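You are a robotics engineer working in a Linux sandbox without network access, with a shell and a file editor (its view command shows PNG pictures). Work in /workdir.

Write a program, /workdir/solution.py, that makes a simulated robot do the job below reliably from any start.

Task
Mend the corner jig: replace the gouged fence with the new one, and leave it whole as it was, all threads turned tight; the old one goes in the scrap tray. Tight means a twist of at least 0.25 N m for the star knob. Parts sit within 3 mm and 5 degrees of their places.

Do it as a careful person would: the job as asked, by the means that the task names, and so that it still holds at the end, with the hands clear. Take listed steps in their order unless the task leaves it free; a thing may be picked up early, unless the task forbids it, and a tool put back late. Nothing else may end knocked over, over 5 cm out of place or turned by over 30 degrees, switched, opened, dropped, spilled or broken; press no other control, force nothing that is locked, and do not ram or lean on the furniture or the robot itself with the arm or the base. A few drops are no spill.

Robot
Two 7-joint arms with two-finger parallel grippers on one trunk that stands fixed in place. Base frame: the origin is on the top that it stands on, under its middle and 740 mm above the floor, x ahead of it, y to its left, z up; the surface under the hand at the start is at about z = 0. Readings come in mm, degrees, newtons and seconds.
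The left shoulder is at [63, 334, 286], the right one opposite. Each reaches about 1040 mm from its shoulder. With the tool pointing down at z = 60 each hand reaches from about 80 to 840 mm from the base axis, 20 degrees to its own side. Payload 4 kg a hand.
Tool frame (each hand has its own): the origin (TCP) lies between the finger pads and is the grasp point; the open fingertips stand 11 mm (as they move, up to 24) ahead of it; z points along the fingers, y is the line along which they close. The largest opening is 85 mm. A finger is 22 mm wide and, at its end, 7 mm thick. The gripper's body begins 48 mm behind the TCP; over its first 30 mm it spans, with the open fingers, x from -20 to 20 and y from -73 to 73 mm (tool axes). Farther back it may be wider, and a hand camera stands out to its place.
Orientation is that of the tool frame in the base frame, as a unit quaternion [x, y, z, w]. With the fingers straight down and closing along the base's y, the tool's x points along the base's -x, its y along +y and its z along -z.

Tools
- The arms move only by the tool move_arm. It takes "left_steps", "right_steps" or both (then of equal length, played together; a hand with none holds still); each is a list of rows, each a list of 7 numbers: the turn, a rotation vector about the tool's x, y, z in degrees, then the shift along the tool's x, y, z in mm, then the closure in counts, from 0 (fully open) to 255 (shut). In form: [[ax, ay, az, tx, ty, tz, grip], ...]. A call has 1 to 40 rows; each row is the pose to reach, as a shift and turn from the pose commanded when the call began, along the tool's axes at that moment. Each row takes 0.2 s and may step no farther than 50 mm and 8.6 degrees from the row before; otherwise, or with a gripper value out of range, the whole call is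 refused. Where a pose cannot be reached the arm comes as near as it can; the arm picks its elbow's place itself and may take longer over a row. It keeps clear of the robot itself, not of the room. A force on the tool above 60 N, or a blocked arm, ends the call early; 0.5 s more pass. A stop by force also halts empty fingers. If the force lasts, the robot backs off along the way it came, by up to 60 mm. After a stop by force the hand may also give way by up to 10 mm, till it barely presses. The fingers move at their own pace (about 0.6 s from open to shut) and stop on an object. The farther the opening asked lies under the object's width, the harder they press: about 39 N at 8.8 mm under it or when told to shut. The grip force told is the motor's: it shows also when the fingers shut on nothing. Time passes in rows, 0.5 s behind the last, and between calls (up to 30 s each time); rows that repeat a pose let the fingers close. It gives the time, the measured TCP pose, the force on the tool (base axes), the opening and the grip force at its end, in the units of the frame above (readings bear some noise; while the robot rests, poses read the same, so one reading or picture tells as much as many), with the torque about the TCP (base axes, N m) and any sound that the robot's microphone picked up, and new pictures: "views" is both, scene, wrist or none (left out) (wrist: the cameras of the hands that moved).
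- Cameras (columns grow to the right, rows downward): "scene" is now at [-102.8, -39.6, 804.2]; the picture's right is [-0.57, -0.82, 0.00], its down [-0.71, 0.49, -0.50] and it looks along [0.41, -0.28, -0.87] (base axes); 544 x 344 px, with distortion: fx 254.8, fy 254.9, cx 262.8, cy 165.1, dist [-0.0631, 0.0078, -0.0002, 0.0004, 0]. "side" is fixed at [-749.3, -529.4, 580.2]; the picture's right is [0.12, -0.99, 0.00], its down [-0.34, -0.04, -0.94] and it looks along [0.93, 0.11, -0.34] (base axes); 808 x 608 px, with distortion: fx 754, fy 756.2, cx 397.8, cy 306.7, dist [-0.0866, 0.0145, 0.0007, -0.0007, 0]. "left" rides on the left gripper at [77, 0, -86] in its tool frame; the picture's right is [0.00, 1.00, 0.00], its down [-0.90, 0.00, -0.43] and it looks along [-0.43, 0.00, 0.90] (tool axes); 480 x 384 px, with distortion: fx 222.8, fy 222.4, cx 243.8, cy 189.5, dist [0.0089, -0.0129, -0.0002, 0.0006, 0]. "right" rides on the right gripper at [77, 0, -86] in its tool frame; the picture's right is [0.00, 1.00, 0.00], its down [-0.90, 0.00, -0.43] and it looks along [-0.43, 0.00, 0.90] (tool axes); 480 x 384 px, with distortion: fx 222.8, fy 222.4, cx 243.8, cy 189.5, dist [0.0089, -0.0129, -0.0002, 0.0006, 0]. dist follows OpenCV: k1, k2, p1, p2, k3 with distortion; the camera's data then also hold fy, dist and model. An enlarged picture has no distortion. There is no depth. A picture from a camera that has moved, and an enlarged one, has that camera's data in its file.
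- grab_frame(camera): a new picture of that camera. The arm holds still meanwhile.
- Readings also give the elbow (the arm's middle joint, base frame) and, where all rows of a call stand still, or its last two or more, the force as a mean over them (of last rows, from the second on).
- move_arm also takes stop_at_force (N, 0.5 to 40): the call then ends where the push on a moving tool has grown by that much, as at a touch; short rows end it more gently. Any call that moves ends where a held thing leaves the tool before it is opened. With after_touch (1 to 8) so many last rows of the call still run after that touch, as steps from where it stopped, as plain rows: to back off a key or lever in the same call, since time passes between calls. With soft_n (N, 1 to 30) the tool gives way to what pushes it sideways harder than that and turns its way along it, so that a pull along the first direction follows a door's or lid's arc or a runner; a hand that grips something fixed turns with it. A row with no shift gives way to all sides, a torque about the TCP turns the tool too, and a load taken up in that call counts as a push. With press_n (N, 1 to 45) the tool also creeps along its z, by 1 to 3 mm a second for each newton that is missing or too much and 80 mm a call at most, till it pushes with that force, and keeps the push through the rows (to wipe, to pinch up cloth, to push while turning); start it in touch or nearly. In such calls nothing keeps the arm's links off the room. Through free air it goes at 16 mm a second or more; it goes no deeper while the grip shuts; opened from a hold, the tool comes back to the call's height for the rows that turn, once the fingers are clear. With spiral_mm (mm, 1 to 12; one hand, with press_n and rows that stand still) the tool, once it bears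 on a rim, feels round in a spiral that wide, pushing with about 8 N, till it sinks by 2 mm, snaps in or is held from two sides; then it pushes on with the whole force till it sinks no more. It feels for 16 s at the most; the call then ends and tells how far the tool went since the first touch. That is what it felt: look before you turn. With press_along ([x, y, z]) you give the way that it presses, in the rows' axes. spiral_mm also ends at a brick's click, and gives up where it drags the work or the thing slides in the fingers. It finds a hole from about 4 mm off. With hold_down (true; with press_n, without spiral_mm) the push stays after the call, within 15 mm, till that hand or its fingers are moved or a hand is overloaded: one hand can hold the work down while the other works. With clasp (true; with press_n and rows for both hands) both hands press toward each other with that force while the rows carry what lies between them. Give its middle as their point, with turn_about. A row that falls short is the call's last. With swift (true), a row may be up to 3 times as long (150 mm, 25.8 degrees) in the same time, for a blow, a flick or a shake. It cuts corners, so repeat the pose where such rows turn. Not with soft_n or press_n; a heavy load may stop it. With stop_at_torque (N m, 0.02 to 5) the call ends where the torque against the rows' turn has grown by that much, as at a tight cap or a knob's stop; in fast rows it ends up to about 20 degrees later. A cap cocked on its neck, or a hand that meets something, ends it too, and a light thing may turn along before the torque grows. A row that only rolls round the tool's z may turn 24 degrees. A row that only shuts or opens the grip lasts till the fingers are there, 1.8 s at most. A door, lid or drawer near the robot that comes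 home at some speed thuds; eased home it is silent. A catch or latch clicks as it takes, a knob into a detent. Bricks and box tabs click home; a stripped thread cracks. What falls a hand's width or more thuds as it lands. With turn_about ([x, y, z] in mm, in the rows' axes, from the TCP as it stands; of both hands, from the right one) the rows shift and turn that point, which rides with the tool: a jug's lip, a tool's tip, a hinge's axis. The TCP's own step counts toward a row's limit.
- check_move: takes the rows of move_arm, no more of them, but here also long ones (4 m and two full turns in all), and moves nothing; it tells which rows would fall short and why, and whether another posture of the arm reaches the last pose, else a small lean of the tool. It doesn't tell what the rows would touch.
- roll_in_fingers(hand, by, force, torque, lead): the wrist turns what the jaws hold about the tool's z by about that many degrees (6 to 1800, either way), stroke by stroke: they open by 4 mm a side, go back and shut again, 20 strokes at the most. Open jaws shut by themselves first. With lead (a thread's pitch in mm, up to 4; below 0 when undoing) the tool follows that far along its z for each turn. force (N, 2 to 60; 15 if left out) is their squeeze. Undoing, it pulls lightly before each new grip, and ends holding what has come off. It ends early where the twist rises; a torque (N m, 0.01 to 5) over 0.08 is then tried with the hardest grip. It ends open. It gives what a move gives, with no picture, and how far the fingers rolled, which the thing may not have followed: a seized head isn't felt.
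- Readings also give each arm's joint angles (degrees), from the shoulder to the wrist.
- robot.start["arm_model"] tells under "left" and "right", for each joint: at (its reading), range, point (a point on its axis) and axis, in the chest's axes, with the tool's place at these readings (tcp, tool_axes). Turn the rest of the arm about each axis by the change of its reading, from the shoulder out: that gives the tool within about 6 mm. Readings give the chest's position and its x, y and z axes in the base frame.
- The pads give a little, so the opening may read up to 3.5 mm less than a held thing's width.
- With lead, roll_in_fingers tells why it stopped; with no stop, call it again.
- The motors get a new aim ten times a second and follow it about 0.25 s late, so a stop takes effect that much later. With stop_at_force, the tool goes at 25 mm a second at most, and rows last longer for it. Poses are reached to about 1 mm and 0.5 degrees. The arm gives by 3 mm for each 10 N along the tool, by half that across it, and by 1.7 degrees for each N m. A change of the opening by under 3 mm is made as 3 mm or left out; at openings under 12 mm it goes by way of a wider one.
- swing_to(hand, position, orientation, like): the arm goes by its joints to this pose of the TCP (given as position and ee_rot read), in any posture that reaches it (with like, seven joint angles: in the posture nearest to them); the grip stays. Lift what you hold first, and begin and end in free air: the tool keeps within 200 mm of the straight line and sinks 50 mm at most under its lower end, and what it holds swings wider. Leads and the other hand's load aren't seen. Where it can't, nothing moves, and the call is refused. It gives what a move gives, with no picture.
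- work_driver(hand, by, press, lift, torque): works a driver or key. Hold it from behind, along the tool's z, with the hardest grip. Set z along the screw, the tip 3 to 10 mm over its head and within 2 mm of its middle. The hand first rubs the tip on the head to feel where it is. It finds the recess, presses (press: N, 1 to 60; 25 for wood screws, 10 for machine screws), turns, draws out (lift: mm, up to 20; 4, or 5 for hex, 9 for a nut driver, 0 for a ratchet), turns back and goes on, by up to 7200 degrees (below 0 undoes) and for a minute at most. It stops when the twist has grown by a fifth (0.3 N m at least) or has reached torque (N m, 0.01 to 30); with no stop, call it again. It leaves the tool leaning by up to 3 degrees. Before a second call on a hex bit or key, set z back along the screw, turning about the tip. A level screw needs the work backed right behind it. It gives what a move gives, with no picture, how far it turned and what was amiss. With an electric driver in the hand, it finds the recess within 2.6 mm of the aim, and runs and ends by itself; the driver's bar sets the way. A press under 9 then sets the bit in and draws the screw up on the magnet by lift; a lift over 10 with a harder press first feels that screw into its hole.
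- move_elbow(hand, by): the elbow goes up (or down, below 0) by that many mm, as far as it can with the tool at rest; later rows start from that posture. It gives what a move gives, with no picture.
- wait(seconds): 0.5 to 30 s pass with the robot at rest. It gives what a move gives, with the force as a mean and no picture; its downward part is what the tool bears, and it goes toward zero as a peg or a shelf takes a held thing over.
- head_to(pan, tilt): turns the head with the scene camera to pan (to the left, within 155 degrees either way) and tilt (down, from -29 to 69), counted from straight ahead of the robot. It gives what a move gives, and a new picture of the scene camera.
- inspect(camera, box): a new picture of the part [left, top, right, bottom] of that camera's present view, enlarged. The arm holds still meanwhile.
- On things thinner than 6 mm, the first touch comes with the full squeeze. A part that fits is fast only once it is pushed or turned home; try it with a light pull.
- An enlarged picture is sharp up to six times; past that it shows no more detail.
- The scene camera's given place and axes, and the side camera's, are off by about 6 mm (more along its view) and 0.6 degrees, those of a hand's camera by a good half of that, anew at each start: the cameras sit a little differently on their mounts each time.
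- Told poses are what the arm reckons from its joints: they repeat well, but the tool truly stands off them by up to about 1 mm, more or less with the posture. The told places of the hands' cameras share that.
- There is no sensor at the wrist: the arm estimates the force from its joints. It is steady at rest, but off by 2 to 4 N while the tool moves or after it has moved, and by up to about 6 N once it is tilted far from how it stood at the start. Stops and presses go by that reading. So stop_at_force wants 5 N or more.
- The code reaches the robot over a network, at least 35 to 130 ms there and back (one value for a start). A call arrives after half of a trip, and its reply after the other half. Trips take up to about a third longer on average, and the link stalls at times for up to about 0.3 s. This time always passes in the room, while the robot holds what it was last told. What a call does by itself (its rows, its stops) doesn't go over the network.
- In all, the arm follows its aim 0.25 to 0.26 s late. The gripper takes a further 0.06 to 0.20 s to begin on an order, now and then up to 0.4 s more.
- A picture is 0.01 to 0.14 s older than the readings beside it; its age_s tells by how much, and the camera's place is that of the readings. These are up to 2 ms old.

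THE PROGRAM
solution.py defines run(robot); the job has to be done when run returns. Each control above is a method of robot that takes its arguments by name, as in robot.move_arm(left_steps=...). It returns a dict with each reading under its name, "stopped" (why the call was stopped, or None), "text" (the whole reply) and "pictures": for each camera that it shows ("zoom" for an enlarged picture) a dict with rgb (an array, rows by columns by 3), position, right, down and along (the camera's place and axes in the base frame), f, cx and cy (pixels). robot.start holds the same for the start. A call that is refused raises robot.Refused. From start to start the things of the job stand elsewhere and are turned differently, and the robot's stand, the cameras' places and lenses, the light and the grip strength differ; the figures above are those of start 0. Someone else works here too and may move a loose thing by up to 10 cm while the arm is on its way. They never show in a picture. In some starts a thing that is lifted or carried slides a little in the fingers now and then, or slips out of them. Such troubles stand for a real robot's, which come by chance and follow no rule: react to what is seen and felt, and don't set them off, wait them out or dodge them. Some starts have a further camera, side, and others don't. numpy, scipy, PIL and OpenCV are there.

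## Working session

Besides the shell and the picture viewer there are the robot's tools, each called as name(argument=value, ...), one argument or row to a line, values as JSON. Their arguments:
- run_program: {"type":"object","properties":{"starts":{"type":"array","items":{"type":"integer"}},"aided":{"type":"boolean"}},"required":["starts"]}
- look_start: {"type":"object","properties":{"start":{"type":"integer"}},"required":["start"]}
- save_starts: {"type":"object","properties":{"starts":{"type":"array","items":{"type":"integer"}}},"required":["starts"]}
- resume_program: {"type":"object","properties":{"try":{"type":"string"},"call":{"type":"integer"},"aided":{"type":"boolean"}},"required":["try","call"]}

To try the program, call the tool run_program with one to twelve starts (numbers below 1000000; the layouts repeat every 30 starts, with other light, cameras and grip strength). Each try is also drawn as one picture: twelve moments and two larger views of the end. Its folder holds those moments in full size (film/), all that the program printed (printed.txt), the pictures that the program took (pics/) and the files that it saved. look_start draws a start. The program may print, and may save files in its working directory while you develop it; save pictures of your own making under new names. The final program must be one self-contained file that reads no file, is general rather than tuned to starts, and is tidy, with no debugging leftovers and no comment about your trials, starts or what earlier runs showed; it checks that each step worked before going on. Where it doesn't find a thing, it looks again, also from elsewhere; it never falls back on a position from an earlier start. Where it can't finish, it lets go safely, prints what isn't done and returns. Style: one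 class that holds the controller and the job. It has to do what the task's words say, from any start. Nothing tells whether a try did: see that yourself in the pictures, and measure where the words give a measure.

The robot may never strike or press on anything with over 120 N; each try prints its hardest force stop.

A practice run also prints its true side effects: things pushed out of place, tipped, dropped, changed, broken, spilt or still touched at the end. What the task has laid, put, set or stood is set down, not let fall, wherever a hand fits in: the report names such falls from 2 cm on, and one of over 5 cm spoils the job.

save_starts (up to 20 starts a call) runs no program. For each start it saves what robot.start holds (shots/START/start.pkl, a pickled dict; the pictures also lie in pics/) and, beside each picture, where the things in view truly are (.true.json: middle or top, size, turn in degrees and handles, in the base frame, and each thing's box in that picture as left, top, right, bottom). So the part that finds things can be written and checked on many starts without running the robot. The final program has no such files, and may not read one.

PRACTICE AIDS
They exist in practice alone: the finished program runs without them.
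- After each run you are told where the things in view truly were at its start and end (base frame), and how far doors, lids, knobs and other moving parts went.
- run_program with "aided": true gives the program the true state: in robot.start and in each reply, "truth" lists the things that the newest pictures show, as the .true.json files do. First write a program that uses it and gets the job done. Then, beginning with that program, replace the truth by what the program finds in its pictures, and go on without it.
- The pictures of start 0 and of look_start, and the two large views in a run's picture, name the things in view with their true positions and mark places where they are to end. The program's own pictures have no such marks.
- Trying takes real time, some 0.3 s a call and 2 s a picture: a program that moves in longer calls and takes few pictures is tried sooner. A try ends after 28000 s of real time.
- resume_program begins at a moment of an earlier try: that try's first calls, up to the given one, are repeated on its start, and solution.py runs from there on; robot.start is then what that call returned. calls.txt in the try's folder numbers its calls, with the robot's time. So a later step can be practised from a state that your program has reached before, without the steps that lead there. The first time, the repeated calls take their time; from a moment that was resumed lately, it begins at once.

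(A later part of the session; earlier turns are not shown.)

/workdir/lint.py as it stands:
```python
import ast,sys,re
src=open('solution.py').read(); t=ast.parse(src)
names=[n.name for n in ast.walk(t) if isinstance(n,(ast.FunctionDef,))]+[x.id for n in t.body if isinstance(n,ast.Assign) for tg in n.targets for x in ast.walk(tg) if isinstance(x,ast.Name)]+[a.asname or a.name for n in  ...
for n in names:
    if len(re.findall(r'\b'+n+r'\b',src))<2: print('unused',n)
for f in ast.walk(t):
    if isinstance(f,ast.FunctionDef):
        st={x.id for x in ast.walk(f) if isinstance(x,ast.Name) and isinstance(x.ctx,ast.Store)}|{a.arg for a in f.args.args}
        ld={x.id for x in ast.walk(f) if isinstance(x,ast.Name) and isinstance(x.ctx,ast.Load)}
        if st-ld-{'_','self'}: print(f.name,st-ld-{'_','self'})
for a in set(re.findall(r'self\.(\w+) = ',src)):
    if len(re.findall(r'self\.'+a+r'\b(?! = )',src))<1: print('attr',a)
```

View /workdir/v/m1.png

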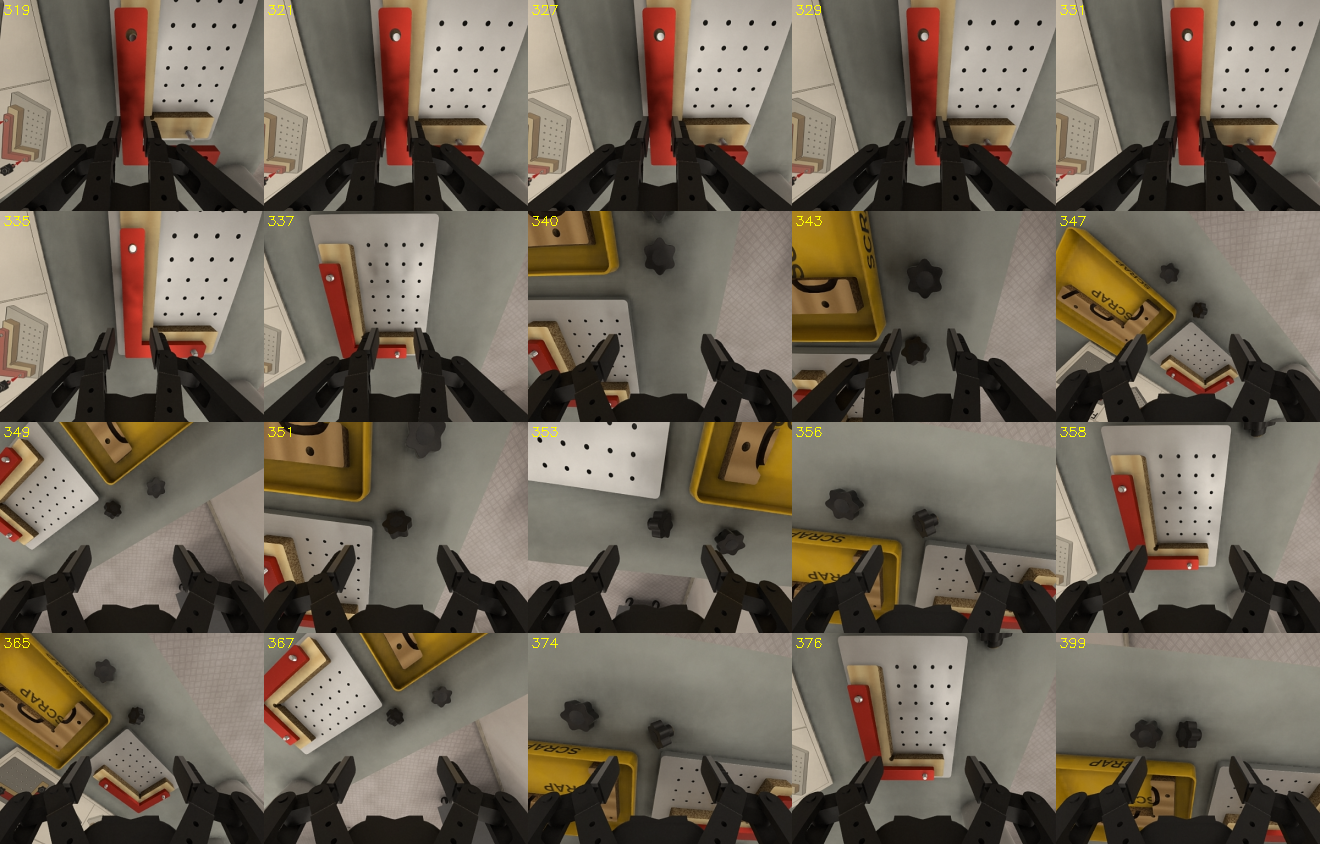

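```bash
cd /workdir && cmp solution.py old/final_c.py && echo same && wc -l solution.py && python3 lint.py; awk 'length>120' solution.py | wc -l; ls runs | tail -15
```

```text
same
1409 solution.py
unused __init__
0
037_start23
037_start27
037_start5
038_start112
038_start113
038_start114
038_start115
038_start116
038_start117
038_start118
038_start119
038_start120
038_start121
038_start122
038_start123
```

```bash
cd /workdir && sed -n 1,480p solution.py
```

```text
"""Replace the gouged fence of the corner jig, using the right arm and its wrist camera.

Lengths are in mm and angles in degrees; poses are 4x4 matrices in the base frame. The fence
and the clamp bar are described in the plate's axes, with z = 0 at their own underside.
"""
from contextlib import suppress

import cv2
import numpy as np
from numpy.linalg import inv, norm
from scipy import ndimage
from scipy.optimize import least_squares
from scipy.spatial import ConvexHull
from scipy.spatial.transform import Rotation

# The jig, in the axes of its plate.
STUDS = [(45, 58), (-88, -30)]
STUD_TOP = 52
PLATE_TOP = 17
STAR_UNDERSIDE = 17
GRID = np.array([(u, v, PLATE_TOP) for u in range(-40, 86, 25) for v in range(-65, 11, 25)], float)
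ANGLES = np.radians(np.arange(0, 360, 7.5))
CIRCLE = np.c_[np.cos(ANGLES), np.sin(ANGLES), 0 * ANGLES]

# Shapes: boxes fill a thing's footprint, and outline and holes make the rim of its top face.
# Seeing: tint is its colour, turns are tried for a start, sure is the share of the rim that has to be found.
# Handling: width lies between the pads, grip is the usual place of the TCP, seat its height in the jig.
PLATE = dict(height=PLATE_TOP, boxes=[(-120, -85, 120, 85)])
TRAY = dict(height=35, boxes=[(-122.5, -100, 122.5, 100)], holes=[], tint='yellow', turns=[0], sure=0.5,
            outline=[(-121, -98.5), (121, -98.5), (121, 98.5), (-121, 98.5)])
TRAY_FLOOR = dict(TRAY, height=4)
TRAY_WALLS = dict(height=35, boxes=[(-123, -100, -113, 100), (113, -100, 123, 100),
                                    (-123, -100, 123, -90), (-123, 90, 123, 100)])
FENCE = dict(height=18, boxes=[(-100, 30, 85, 70), (-100, -65, -60, 70)], holes=STUDS, tint='wood',
             outline=[(-100, 70), (-100, -65), (-60, -65), (-60, 30), (85, 30), (85, 70)],
             turns=[0], sure=0.5, width=40, grip=(-35, 50, 28), seat=17)
BAR = dict(height=10, boxes=[(-100, 46, 62, 70), (-100, -47, -76, 70)], holes=STUDS, tint='red',
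           outline=[(-100, 70), (-100, -47), (-76, -47), (-76, 46), (62, 46), (62, 70)],
           turns=[0], sure=0.5, width=24, grip=(-40, 58, 26.5), seat=35)
KNOB = dict(height=28, boxes=[(-19, -18, 19, 18)], holes=[], tint='black',
            outline=(17.8 + 2.2 * np.cos(6 * ANGLES))[:, None] * CIRCLE[:, :2],
            turns=[0, 15, 30, 45], sure=0.66, width=35, grip=(0, 0, 37), seat=45)
TIPPED_KNOB = dict(KNOB, width=40)
KNOB_TILTS = (0, 60, 90, 180)  # upright, on its boss and two lobes, on its rim, upside down
PARTS = {'plate': PLATE, 'tray': TRAY, 'old fence': FENCE, 'new fence': FENCE, 'clamp bar': BAR,
         'far knob': KNOB, 'near knob': KNOB}
BENCH = np.array([[0, 0, 1.0, 0]])  # as a solid
LEAFLET = np.array([(u, v, z) for u in (-210, 210) for v, z in ((-96, 0), (50, 265), (96, 0))], float)

CARRY_HEIGHT = 44           # of a load's underside
OVER_STUDS = STUD_TOP + 23
SAG = 12                    # allowed for a load that slides down in the fingers
FINGER_ROOM = 15            # opening beyond a thing's width
STROKE = 120                # turn of a knob with one grip
THREAD = 1940               # turn of a knob from the stud's tip down to the bar
TIGHT = 0.55                # N m
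KNOB_PARKING = [(230, -135, 0), (175, -135, 0), (100, -60, PLATE_TOP), (100, 5, PLATE_TOP)]
LOOKOUTS = [(250, -150), (550, -600), (200, 50), (250, -550)]  # spread over the bench within reach

# How far a fit may shift and turn a thing, along and about three axes.
LEVEL = np.array([20, 20, 0.01, 0.005, 0.005, 10])
LOOSE = np.array([20, 20, 20, 10, 10, 10])
BETWEEN_PADS = np.array([8, 0.5, 8, 0.3, 8, 0.3])

# The right arm.
SHOULDER = np.array([60.0, -330.0, 286.0])
UPPER_ARM, FOREARM, WRIST_BEHIND = 421, 314, 309.5
FULL_OPEN = 85.3


def pose(x=0.0, y=0.0, z=0.0, yaw=0.0):
    c, s = np.cos(np.radians(yaw)), np.sin(np.radians(yaw))
    return np.array([[c, -s, 0, x], [s, c, 0, y], [0, 0, 1, z], [0, 0, 0, 1]], float)


def motion(shift=(0, 0, 0), turn=(0, 0, 0)):
    frame = pose(*shift)
    frame[:3, :3] = Rotation.from_rotvec(turn, degrees=True).as_matrix()
    return frame


def camera_pose(picture):
    frame = pose(*picture['position'])
    axes = np.column_stack([picture[key] for key in ('right', 'down', 'along')])
    frame[:3, :3] = Rotation.from_matrix(axes).as_matrix()
    return frame


def hand_pose(x, y, z, heading, lean=0.0):
    """Fingers down, the camera looking toward the heading; the fingers lean that way too."""
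    return pose(x, y, z, heading) @ motion(turn=(0, 180 - lean, 0))


def raised(frame, by):
    return pose(z=by) @ frame


def apply(frame, points):
    return np.asarray(points, float) @ frame[:3, :3].T + frame[:3, 3]


def turn_of(frame):
    return Rotation.from_matrix(frame[:3, :3]).as_rotvec(degrees=True)


def yaw_of(frame):
    return np.degrees(np.arctan2(-frame[0, 1], frame[1, 1]))


def levelled(frame, z):
    return pose(frame[0, 3], frame[1, 3], z, yaw_of(frame))


def wrap(angle, period=360):
    return (angle + period / 2) % period - period / 2


def ramp(values, low, high):
    return np.clip((values - low) / (high - low), 0, 1)


def lattice(low, high, spacing=1e9):
    """Points that fill a box; its corners only, unless a spacing is given."""
    axes = [np.linspace(a, b, int(np.ceil(abs(b - a) / spacing)) + 1) for a, b in zip(low, high)]
    return np.stack(np.meshgrid(*axes), -1).reshape(-1, 3)


def blocks(part, spacing=1e9):
    return [lattice((u0, v0, 0), (u1, v1, part['height']), spacing) for u0, v0, u1, v1 in part['boxes']]


def knob_blocks():
    """The star's three spokes, its core and the boss under it."""
    def drum(radius, u=0, low=14, high=27.5):
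        return np.r_[radius * CIRCLE[::4] + (u, 0, low), radius * CIRCLE[::4] + (u, 0, high)]

    spoke = np.r_[drum(4, -15.7), drum(9), drum(4, 15.7)]
    return [apply(pose(yaw=turn), spoke) for turn in (0, 60, 120)] + [drum(15.8), drum(9, low=0, high=14)]


def resting(turn):
    """The pose of a knob that is turned like this and lies with its middle over the origin."""
    frame = motion(turn=turn_of(turn)) @ pose(z=-18)
    return raised(frame, -apply(frame, np.concatenate(knob_blocks()))[:, 2].min())


def solid(points):
    """The bounding planes of the points' convex hull."""
    return np.unique(ConvexHull(points).equations.round(5), axis=0)


def hand_blocks(opening, spacing=1e9):
    """Fingers, links, palm, camera and wrist as point sets in the tool frame."""
    tip = np.interp(opening, [22, 35, 55, 70, 85], [24.5, 23.7, 20.5, 16.5, 11])
    half = opening / 2
    finger = [lattice((-11, half, tip - 20), (11, half + 8, tip), spacing / 2),
              lattice((-11, half, tip - 42), (11, half + 14, tip - 20), spacing / 2),
              lattice((-14, half - 2, tip - 62), (14, half + 24, tip - 42), spacing),
              lattice((-20, half * 0.55 + 4, -85), (20, max(half + 32, 62), tip - 60), spacing)]
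    return finger + [points * (1, -1, 1) for points in finger] + [
        lattice((-38, -40, -140), (38, 40, -61), spacing * 1.5),
        lattice((55, -20, -125), (100, 20, -75), spacing),
        lattice((-45, -45, -170), (75, 45, -140), spacing * 1.5),
        lattice((-45, -45, -350), (45, 45, -170), spacing * 2.5)]


def robot_solids():
    """The right arm's pedestal, and the head's mast with its foot."""
    circle = CIRCLE[::4]
    return [solid(np.r_[50 * circle + (60, -330, 0), 50 * circle + (60, -330, 350)]),
            solid(lattice((-110, -35, 0), (75, 35, 100))),
            solid(np.r_[35 * circle + (0, 0, 100), 35 * circle + (-160, 0, 800)])]


def bearing_of(spot):
    """The heading from the shoulder to a spot."""
    return np.degrees(np.arctan2(spot[1] - SHOULDER[1], spot[0] - SHOULDER[0]))


def wrist_of(tool):
    """From the shoulder to the wrist."""
    return apply(tool, (0, 0, -WRIST_BEHIND)) - SHOULDER


def stoop_of(tool):
    """How far the upper arm leans forward; leaning back, the shoulder may wind round to its stop."""
    wrist = wrist_of(tool)
    spread = (UPPER_ARM ** 2 + wrist @ wrist - FOREARM ** 2) / (2 * UPPER_ARM * norm(wrist))
    return np.degrees(np.arccos(wrist[2] / norm(wrist)) - np.arccos(min(spread, 1)))


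def twist_of(tool):
    """About how far the wrist is rolled from the middle of its range."""
    return wrap(yaw_of(tool) - bearing_of(SHOULDER + wrist_of(tool)) - 180)


def rim_points(part):
    """Points along the top face's edges and holes, with the level normals that leave the face."""
    corners = np.asarray(part['outline'], float)
    points, normals = [], []
    for a, b in zip(corners, np.roll(corners, -1, 0)):
        length = norm(b - a)
        way = (b - a) / length
        for s in np.arange(6, length - 5, 2.5) if length > 12 else [length / 2]:
            points.append(a + s * way)
            normals.append((way[1], -way[0]))
    for centre in part['holes']:
        for way in CIRCLE[::2, :2]:
            points.append(centre + 4.1 * way)
            normals.append(-way)
    count = len(points)
    return np.c_[points, np.full(count, part['height'])], np.c_[normals, np.zeros(count)]


class JigMender:
    """Controller and job. A step raises InterruptedError to be taken up again, RuntimeError to give up."""

    def __init__(self, robot):
        self.robot = robot
        self.state = robot.start
        self.opening = FULL_OPEN
        self.camera_mount = inv(self.tool()) @ camera_pose(robot.start['pictures']['right'])
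        self.mount_fix = np.eye(4)
        self.bench_tone = np.zeros(2)
        self.map_xy = np.stack(np.meshgrid(np.arange(-60, 900, 3.0), np.arange(-880, 200, 3.0)), -1)
        self.bench = None
        self.leaflet = None
        self.at = {}            # the poses of things, by name
        self.held = None        # the name of what the fingers hold
        self.grasp = None       # its pose in the tool frame as it was taken
        self.in_hand = None     # the same as last seen
        self.laid = None        # the name of what was last set down, until the next thing is taken
        self.blocked = False    # whether the fingers met something on their last way down
        self.lost = None        # the name of a thing that has to be looked for
        self.wound = {'far knob': THREAD, 'near knob': THREAD}
        self.chance = np.random.default_rng(0)

    def tool(self, hand='right'):
        frame = pose(*self.state[hand + '_position'])
        frame[:3, :3] = Rotation.from_quat(self.state[hand + '_ee_rot']).as_matrix()
        return frame

    def width(self):
        return self.state['right_gripper_width']

    # ---------------------------------------------------------------- pictures

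    def capture(self):
        """A wrist picture with its camera, its colour ratios and the pixels that the hand leaves clear."""
        picture = self.robot.grab_frame(camera='right')['pictures']['right']
        told = camera_pose(picture)
        rgb = np.asarray(picture['rgb'], np.float32)
        soft = cv2.GaussianBlur(rgb, (0, 0), 0.8)
        logs = np.log(soft + 4) - np.log(1 - (soft / 260) ** 6) / 6  # the second term undoes the highlights' roll-off
        view = dict(told=told, eye=told @ self.mount_fix, rgb=rgb, light=logs[..., 1],
                    chroma=logs[..., :2] - logs[..., 1:], dist=picture['dist'],
                    focal=np.array([picture['f'], picture['fy']]),
                    centre=np.array([picture['cx'], picture['cy']]) - 0.5, clear=1)
        return self.covered(view, self.tool(), hand_blocks(self.width(), 10)[:9])

    def covered(self, view, frame, shapes):
        """The view without the pixels behind these point sets, which are given in this frame."""
        clear = np.ones(view['light'].shape, np.uint8)
        for points in shapes:
            pixels = self.project(view, apply(frame, points))
            pixels = pixels[pixels[:, 0] > -1e4]
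            if len(pixels) > 2:
                cv2.fillConvexPoly(clear, cv2.convexHull(pixels.astype(np.int32)), 0)
        return dict(view, clear=view['clear'] * cv2.erode(clear, np.ones((7, 7)), borderValue=0).astype(np.float32))

    def tool_in(self, view):
        """The tool's pose as the picture has it."""
        return view['eye'] @ inv(self.camera_mount @ self.mount_fix)

    @staticmethod
    def project(view, points, eye=None):
        """Pixels of base-frame points; far outside the picture for points outside the lens's field."""
        local = apply(inv(view['eye'] if eye is None else eye), points)
        depth = np.maximum(local[..., 2], 1e-3)
        x, y = local[..., 0] / depth, local[..., 1] / depth
        k1, k2, p1, p2, _ = view['dist']
        r2 = x * x + y * y
        gain = 1 + r2 * (k1 + k2 * r2)
        bent = np.stack([x * gain + 2 * p1 * x * y + p2 * (r2 + 2 * x * x),
                         y * gain + 2 * p2 * x * y + p1 * (r2 + 2 * y * y)], -1)
        return np.where((r2 < 3.5)[..., None], bent * view['focal'] + view['centre'], -2e4)

    @staticmethod
    def sample(image, pixels):
        pixels = pixels.astype(np.float32)
        return cv2.remap(image.astype(np.float32), pixels[..., 0], pixels[..., 1], cv2.INTER_LINEAR)

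    def tint(self, view, name):
        """How well each pixel has the named colour, from 0 to 1, judged against the bench."""
        red, yellow = np.moveaxis(view['chroma'] - self.bench_tone, -1, 0)
        light = view['light'] - np.percentile(view['light'][view['clear'] > 0], 65)
        if name == 'red':
            return ramp(red, 0.55, 0.95)
        if name == 'yellow':
            return ramp(yellow, 0.55, 0.8) * ramp(red, 0.8, 0.6)
        if name == 'wood':
            return ramp(yellow, 0.09, 0.18) * ramp(yellow, 0.6, 0.44) * ramp(red, 0.75, 0.55) * ramp(light, -1.3, -0.9)
        if name == 'black':
            return ramp(light, -0.35, -0.75) * ramp(red, 0.5, 0.3)
        if name == 'paper':
            return ramp(red, 0.015, 0.04) * ramp(yellow, -0.05, -0.01) * ramp(yellow, 0.9, 0.7)
        return ramp(abs(red), 0.05, 0.025) * ramp(abs(yellow), 0.14, 0.08) * ramp(light, -1.0, -0.7)

    def learn_bench_tone(self, views):
        """The bench is the commonest colour; taking it as the reference removes the camera's cast."""
        tones = np.concatenate([cv2.blur(view['chroma'], (7, 7))[view['clear'] > 0] for view in views])
        counts, reds, yellows = np.histogram2d(*tones.T, bins=100, range=[(-0.5, 0.5)] * 2)
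        i, j = np.unravel_index(ndimage.gaussian_filter(counts, 1.5).argmax(), counts.shape)
        self.bench_tone = np.array([reds[i], yellows[j]]) + 0.005

    def tint_map(self, views, name, z):
        """The colour on a level plane, seen from above: 1 there, -1 not there, 0 not seen."""
        points = np.dstack([self.map_xy, np.full(self.map_xy.shape[:2], z)])
        total, weight = 0, 0
        for view in views:
            pixels = self.project(view, points)
            seen = self.sample(view['clear'], pixels)
            if self.leaflet is not None:
                seen *= ~self.behind_leaflet(view['eye'][:3, 3], points)
            total += seen * (2 * self.sample(self.tint(view, name), pixels) - 1)
            weight += seen
        return (total / np.maximum(weight, 1)).astype(np.float32)

    def behind_leaflet(self, eye, points):
        enter, leave = np.zeros(points.shape[:-1]), np.ones(points.shape[:-1])
        for plane in solid(apply(self.leaflet, LEAFLET)):
            rate = (points - eye) @ plane[:3] + 1e-9
            crossing = (5 - plane[3] - eye @ plane[:3]) / rate
            enter = np.where(rate < 0, np.maximum(enter, crossing), enter)
            leave = np.where(rate > 0, np.minimum(leave, crossing), leave)
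        return enter < leave

    # ---------------------------------------------------------------- finding things

    @staticmethod
    def outside(boxes, frame, xy):
        """How far points on the bench lie outside a footprint; below zero inside it."""
        u, v = np.moveaxis((xy - frame[:2, 3]) @ frame[:2, :2], -1, 0)
        return np.min([np.max([u0 - u, u - u1, v0 - v, v - v1], 0) for u0, v0, u1, v1 in boxes], 0)

    def stencil(self, boxes, yaw):
        half = int(np.hypot(*np.abs(boxes).reshape(-1, 2).max(0)) / 3) + 8
        offsets = np.arange(-half, half + 1) * 3.0
        return self.outside(boxes, pose(yaw=yaw), np.stack(np.meshgrid(offsets, offsets), -1))

    def match_footprint(self, evidence, boxes, yaws, ignore=()):
        """For each turn, the score (1 at best) and place of a footprint on a tint map; the best first."""
        matches = []
        for yaw in yaws:
            inside = self.stencil(boxes, yaw) < -1
            ring = abs(self.stencil([*boxes, *ignore], yaw) - 8) < 6
            if ignore:
                ring &= self.stencil(boxes, yaw) < 14
            kernel = (0.6 * inside / inside.sum() - 0.4 * ring / ring.sum()).astype(np.float32)
            _, score, _, (i, j) = cv2.minMaxLoc(cv2.filter2D(evidence, -1, kernel, borderType=cv2.BORDER_CONSTANT))
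            matches.append((score, pose(*self.map_xy[j, i], 0, yaw)))
        return sorted(matches, key=lambda match: -match[0])

    def find_leaflet(self, views):
        """The standing leaflet, by the outline of its sloping face, or None."""
        matches = self.match_footprint(self.tint_map(views, 'paper', 0), [(-210, -96, 210, -56)],
                                       range(-180, 180, 4), ignore=[(-210, -56, 210, -30)])
        slope = LEAFLET[1] - LEAFLET[0]
        up = slope / norm(slope)
        bottom = np.linspace((-200, -96, 0), (200, -96, 0), 40)
        side = np.linspace(10, norm(slope) - 10, 20)[:, None] * up
        border = np.r_[bottom, LEAFLET[0] + side, LEAFLET[3] + side]
        inward = np.repeat([up, (1, 0, 0), (-1, 0, 0)], [40, 20, 20], 0)
        pairs = np.stack([border + 7 * inward, border - 7 * inward])
        papers = [cv2.GaussianBlur(self.tint(view, 'paper'), (0, 0), 2) for view in views]

        def contrast(frame):
            total = 0
            for view, paper in zip(views, papers):
                pixels = self.project(view, apply(frame, pairs))
                paper_in, paper_out = self.sample(paper, pixels)
                total += (paper_in - paper_out) @ self.sample(view['clear'], pixels).min(0)
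            return total

        best = max((guess @ pose(u) for _, guess in matches[:12] for u in range(-120, 121, 6)), key=contrast)
        for size in np.geomspace(16, 2, 20):
            tries = self.chance.normal(size=(25, 3)) * (size, size / 2, size / 6)
            best = max([best] + [best @ pose(u, v, 0, yaw) for u, v, yaw in tries], key=contrast)
        return best if contrast(best) > 40 else None

    def edge_marks(self, view, part, frame, reach):
        """Where the picture shows the part's rim: model points, found pixels and directions across."""
        points, normals = rim_points(part)
        if part is KNOB:  # its sides look like its top, so its outline is taken: the upper or the lower rim
            sight = apply(inv(frame), view['eye'][:3, 3]) - points
            points[((sight * normals).sum(1) > 0) == (sight[:, 2] > 0), 2] = STAR_UNDERSIDE
        world, outward = apply(frame, points), normals @ frame[:3, :3].T
        pixels = self.project(view, world)
        along = self.project(view, world + np.cross(frame[:3, 2], outward)) - pixels
        across = along[:, ::-1] * (1, -1) / (norm(along, axis=1, keepdims=True) + 1e-9)
        scale = ((self.project(view, world + outward) - pixels) * across).sum(1)
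        across *= np.sign(scale)[:, None]
        wall = ((self.project(view, world - part['height'] * frame[:3, 2]) - pixels) * across).sum(1)
        limit = np.clip(reach * abs(scale), 2, 30)
        steps = np.arange(-limit.max() - 4, limit.max() + 4.1, 0.5)
        lines = pixels[:, None] + steps[:, None] * across[:, None]
        slope = norm(ndimage.gaussian_filter1d(self.sample(view['rgb'], lines), 2, axis=1, order=1), axis=2)
        colour = self.sample(self.tint(view, part['tint']), lines)
        drop = np.roll(colour, 5, 1) - np.roll(colour, -5, 1)
        if part is KNOB:  # it is glossy, and may look lighter than what lies behind it
            drop, wall = np.maximum(drop, 0.31), 0 * wall
        peak = (slope >= np.roll(slope, 1, 1)) & (slope >= np.roll(slope, -1, 1))
        usable = peak & (drop > 0.3) & (abs(steps) <= limit[:, None]) & (self.sample(view['clear'], lines) > 0.99)
        score = np.where(usable, slope * drop, 0)
        best = score.argmax(1).clip(1, len(steps) - 2)
        row = np.arange(len(points))
        before, middle, after = (slope[row, best + k] for k in (-1, 0, 1))
        offset = steps[best] + 0.25 * (before - after) / np.minimum(before - 2 * middle + after, -1e-6)
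        shown = (wall < 0.5) & (self.sample(view['clear'], pixels[None])[0] > 0.99)
        found = shown & (score[row, best] > 0.5)
        return points[found], (pixels + offset[:, None] * across)[found], across[found], shown.sum()

    def fit_outline(self, views, part, guess, spread, reach=10, axes=np.eye(3)):
        """Refine a part's pose on edges within reach, by six spreads (shifts, turns) in these of its axes.

        Gives the pose and the share of the rim in view that lies on an edge of the picture.
        """
        pivot = pose(*rim_points(part)[0].mean(0))
        pivot[:3, :3] = axes
        change = np.zeros(6)

        def moved(change):
            return guess @ pivot @ motion(change[:3], change[3:]) @ inv(pivot)

        def misses(change):
            frame = moved(change)
            return np.concatenate([((self.project(view, apply(frame, points)) - pixels) * across).sum(1)
                                   for view, (points, pixels, across, _) in zip(views, marks)])

        for reach in np.geomspace(reach, 1.5, int(reach / 4) + 2):
            marks = [self.edge_marks(view, part, moved(change), reach) for view in views]
            weights = np.ones(sum(len(mark[0]) for mark in marks))
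            for _ in range(4):
                change = least_squares(lambda c: np.r_[weights * misses(c), c / spread], change, method='lm').x
                weights = 1 / np.hypot(1, misses(change) / (0.3 * reach))
        shown = sum(mark[3] for mark in marks)
        return moved(change), (abs(misses(change)) < 1.2).sum() / max(shown, 20)

    def ground(self, name, xy):
        """How high a knob would stand at these places: on the bench, on a thing or on a stud."""
        parts = dict(PARTS, tray=TRAY_FLOOR)
        tops = [(self.outside(parts[other]['boxes'], frame, xy) < 0) * (frame[2, 3] + parts[other]['height'])
                for other, frame in self.at.items() if parts[other] is not KNOB]
        on_stud = self.outside([(u, v, u, v) for u, v in STUDS], self.at['plate'], xy) < 3
        return np.where(on_stud, self.knob_height(name) - KNOB['grip'][2], np.max(tops, 0))

    def match_knob(self, name, views, spot):
        """The score (1 a picture at best) and pose of a knob that rests near a spot in any way, by its outline.

        The directions in which a picture gets lighter are summed as they flow out of the drawn shape.
        """
        places = lattice((*spot - 22, 0), (*spot + 22, 0), 1)
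        places[:, 2] = self.ground(name, places[:, :2])
        centre, body = places[len(places) // 2], knob_blocks()
        rests = [resting(pose(yaw=yaw) @ motion(turn=(tilt, 0, 0)))
                 for tilt in KNOB_TILTS for yaw in range(0, 360 if tilt % 180 else 60, 10)]
        scores = np.zeros((len(rests), len(places)))
        for view in views:
            middle = self.project(view, centre + (0, 0, 16))
            zoom = 1.5 * norm(view['eye'][:3, 3] - centre) / view['focal'][0]  # to 1.5 pixels a millimetre
            window = middle + np.stack(np.meshgrid(*[np.arange(-128, 128) / zoom] * 2), -1)
            light = np.log(self.sample(view['rgb'].max(2), window) + 4)
            down, right = np.gradient(cv2.GaussianBlur(light, (0, 0), 1.5) - cv2.GaussianBlur(light, (0, 0), 10))
            weight = self.sample(view['clear'], window) / np.sqrt(down ** 2 + right ** 2 + 0.04 ** 2)
            outflow = np.gradient(right * weight, axis=1) + np.gradient(down * weight, axis=0)
            pixels = zoom * (self.project(view, places[None] + (0, 0, 16)) - middle) + 128
            for k, rest in enumerate(rests):
                frame, shape = pose(*centre) @ rest, np.zeros((128, 128), np.float32)
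                brass = [8.3 * CIRCLE] if apply(inv(frame), view['eye'][:3, 3])[2] < 0 else []
                for count, points in enumerate(body + brass):
```

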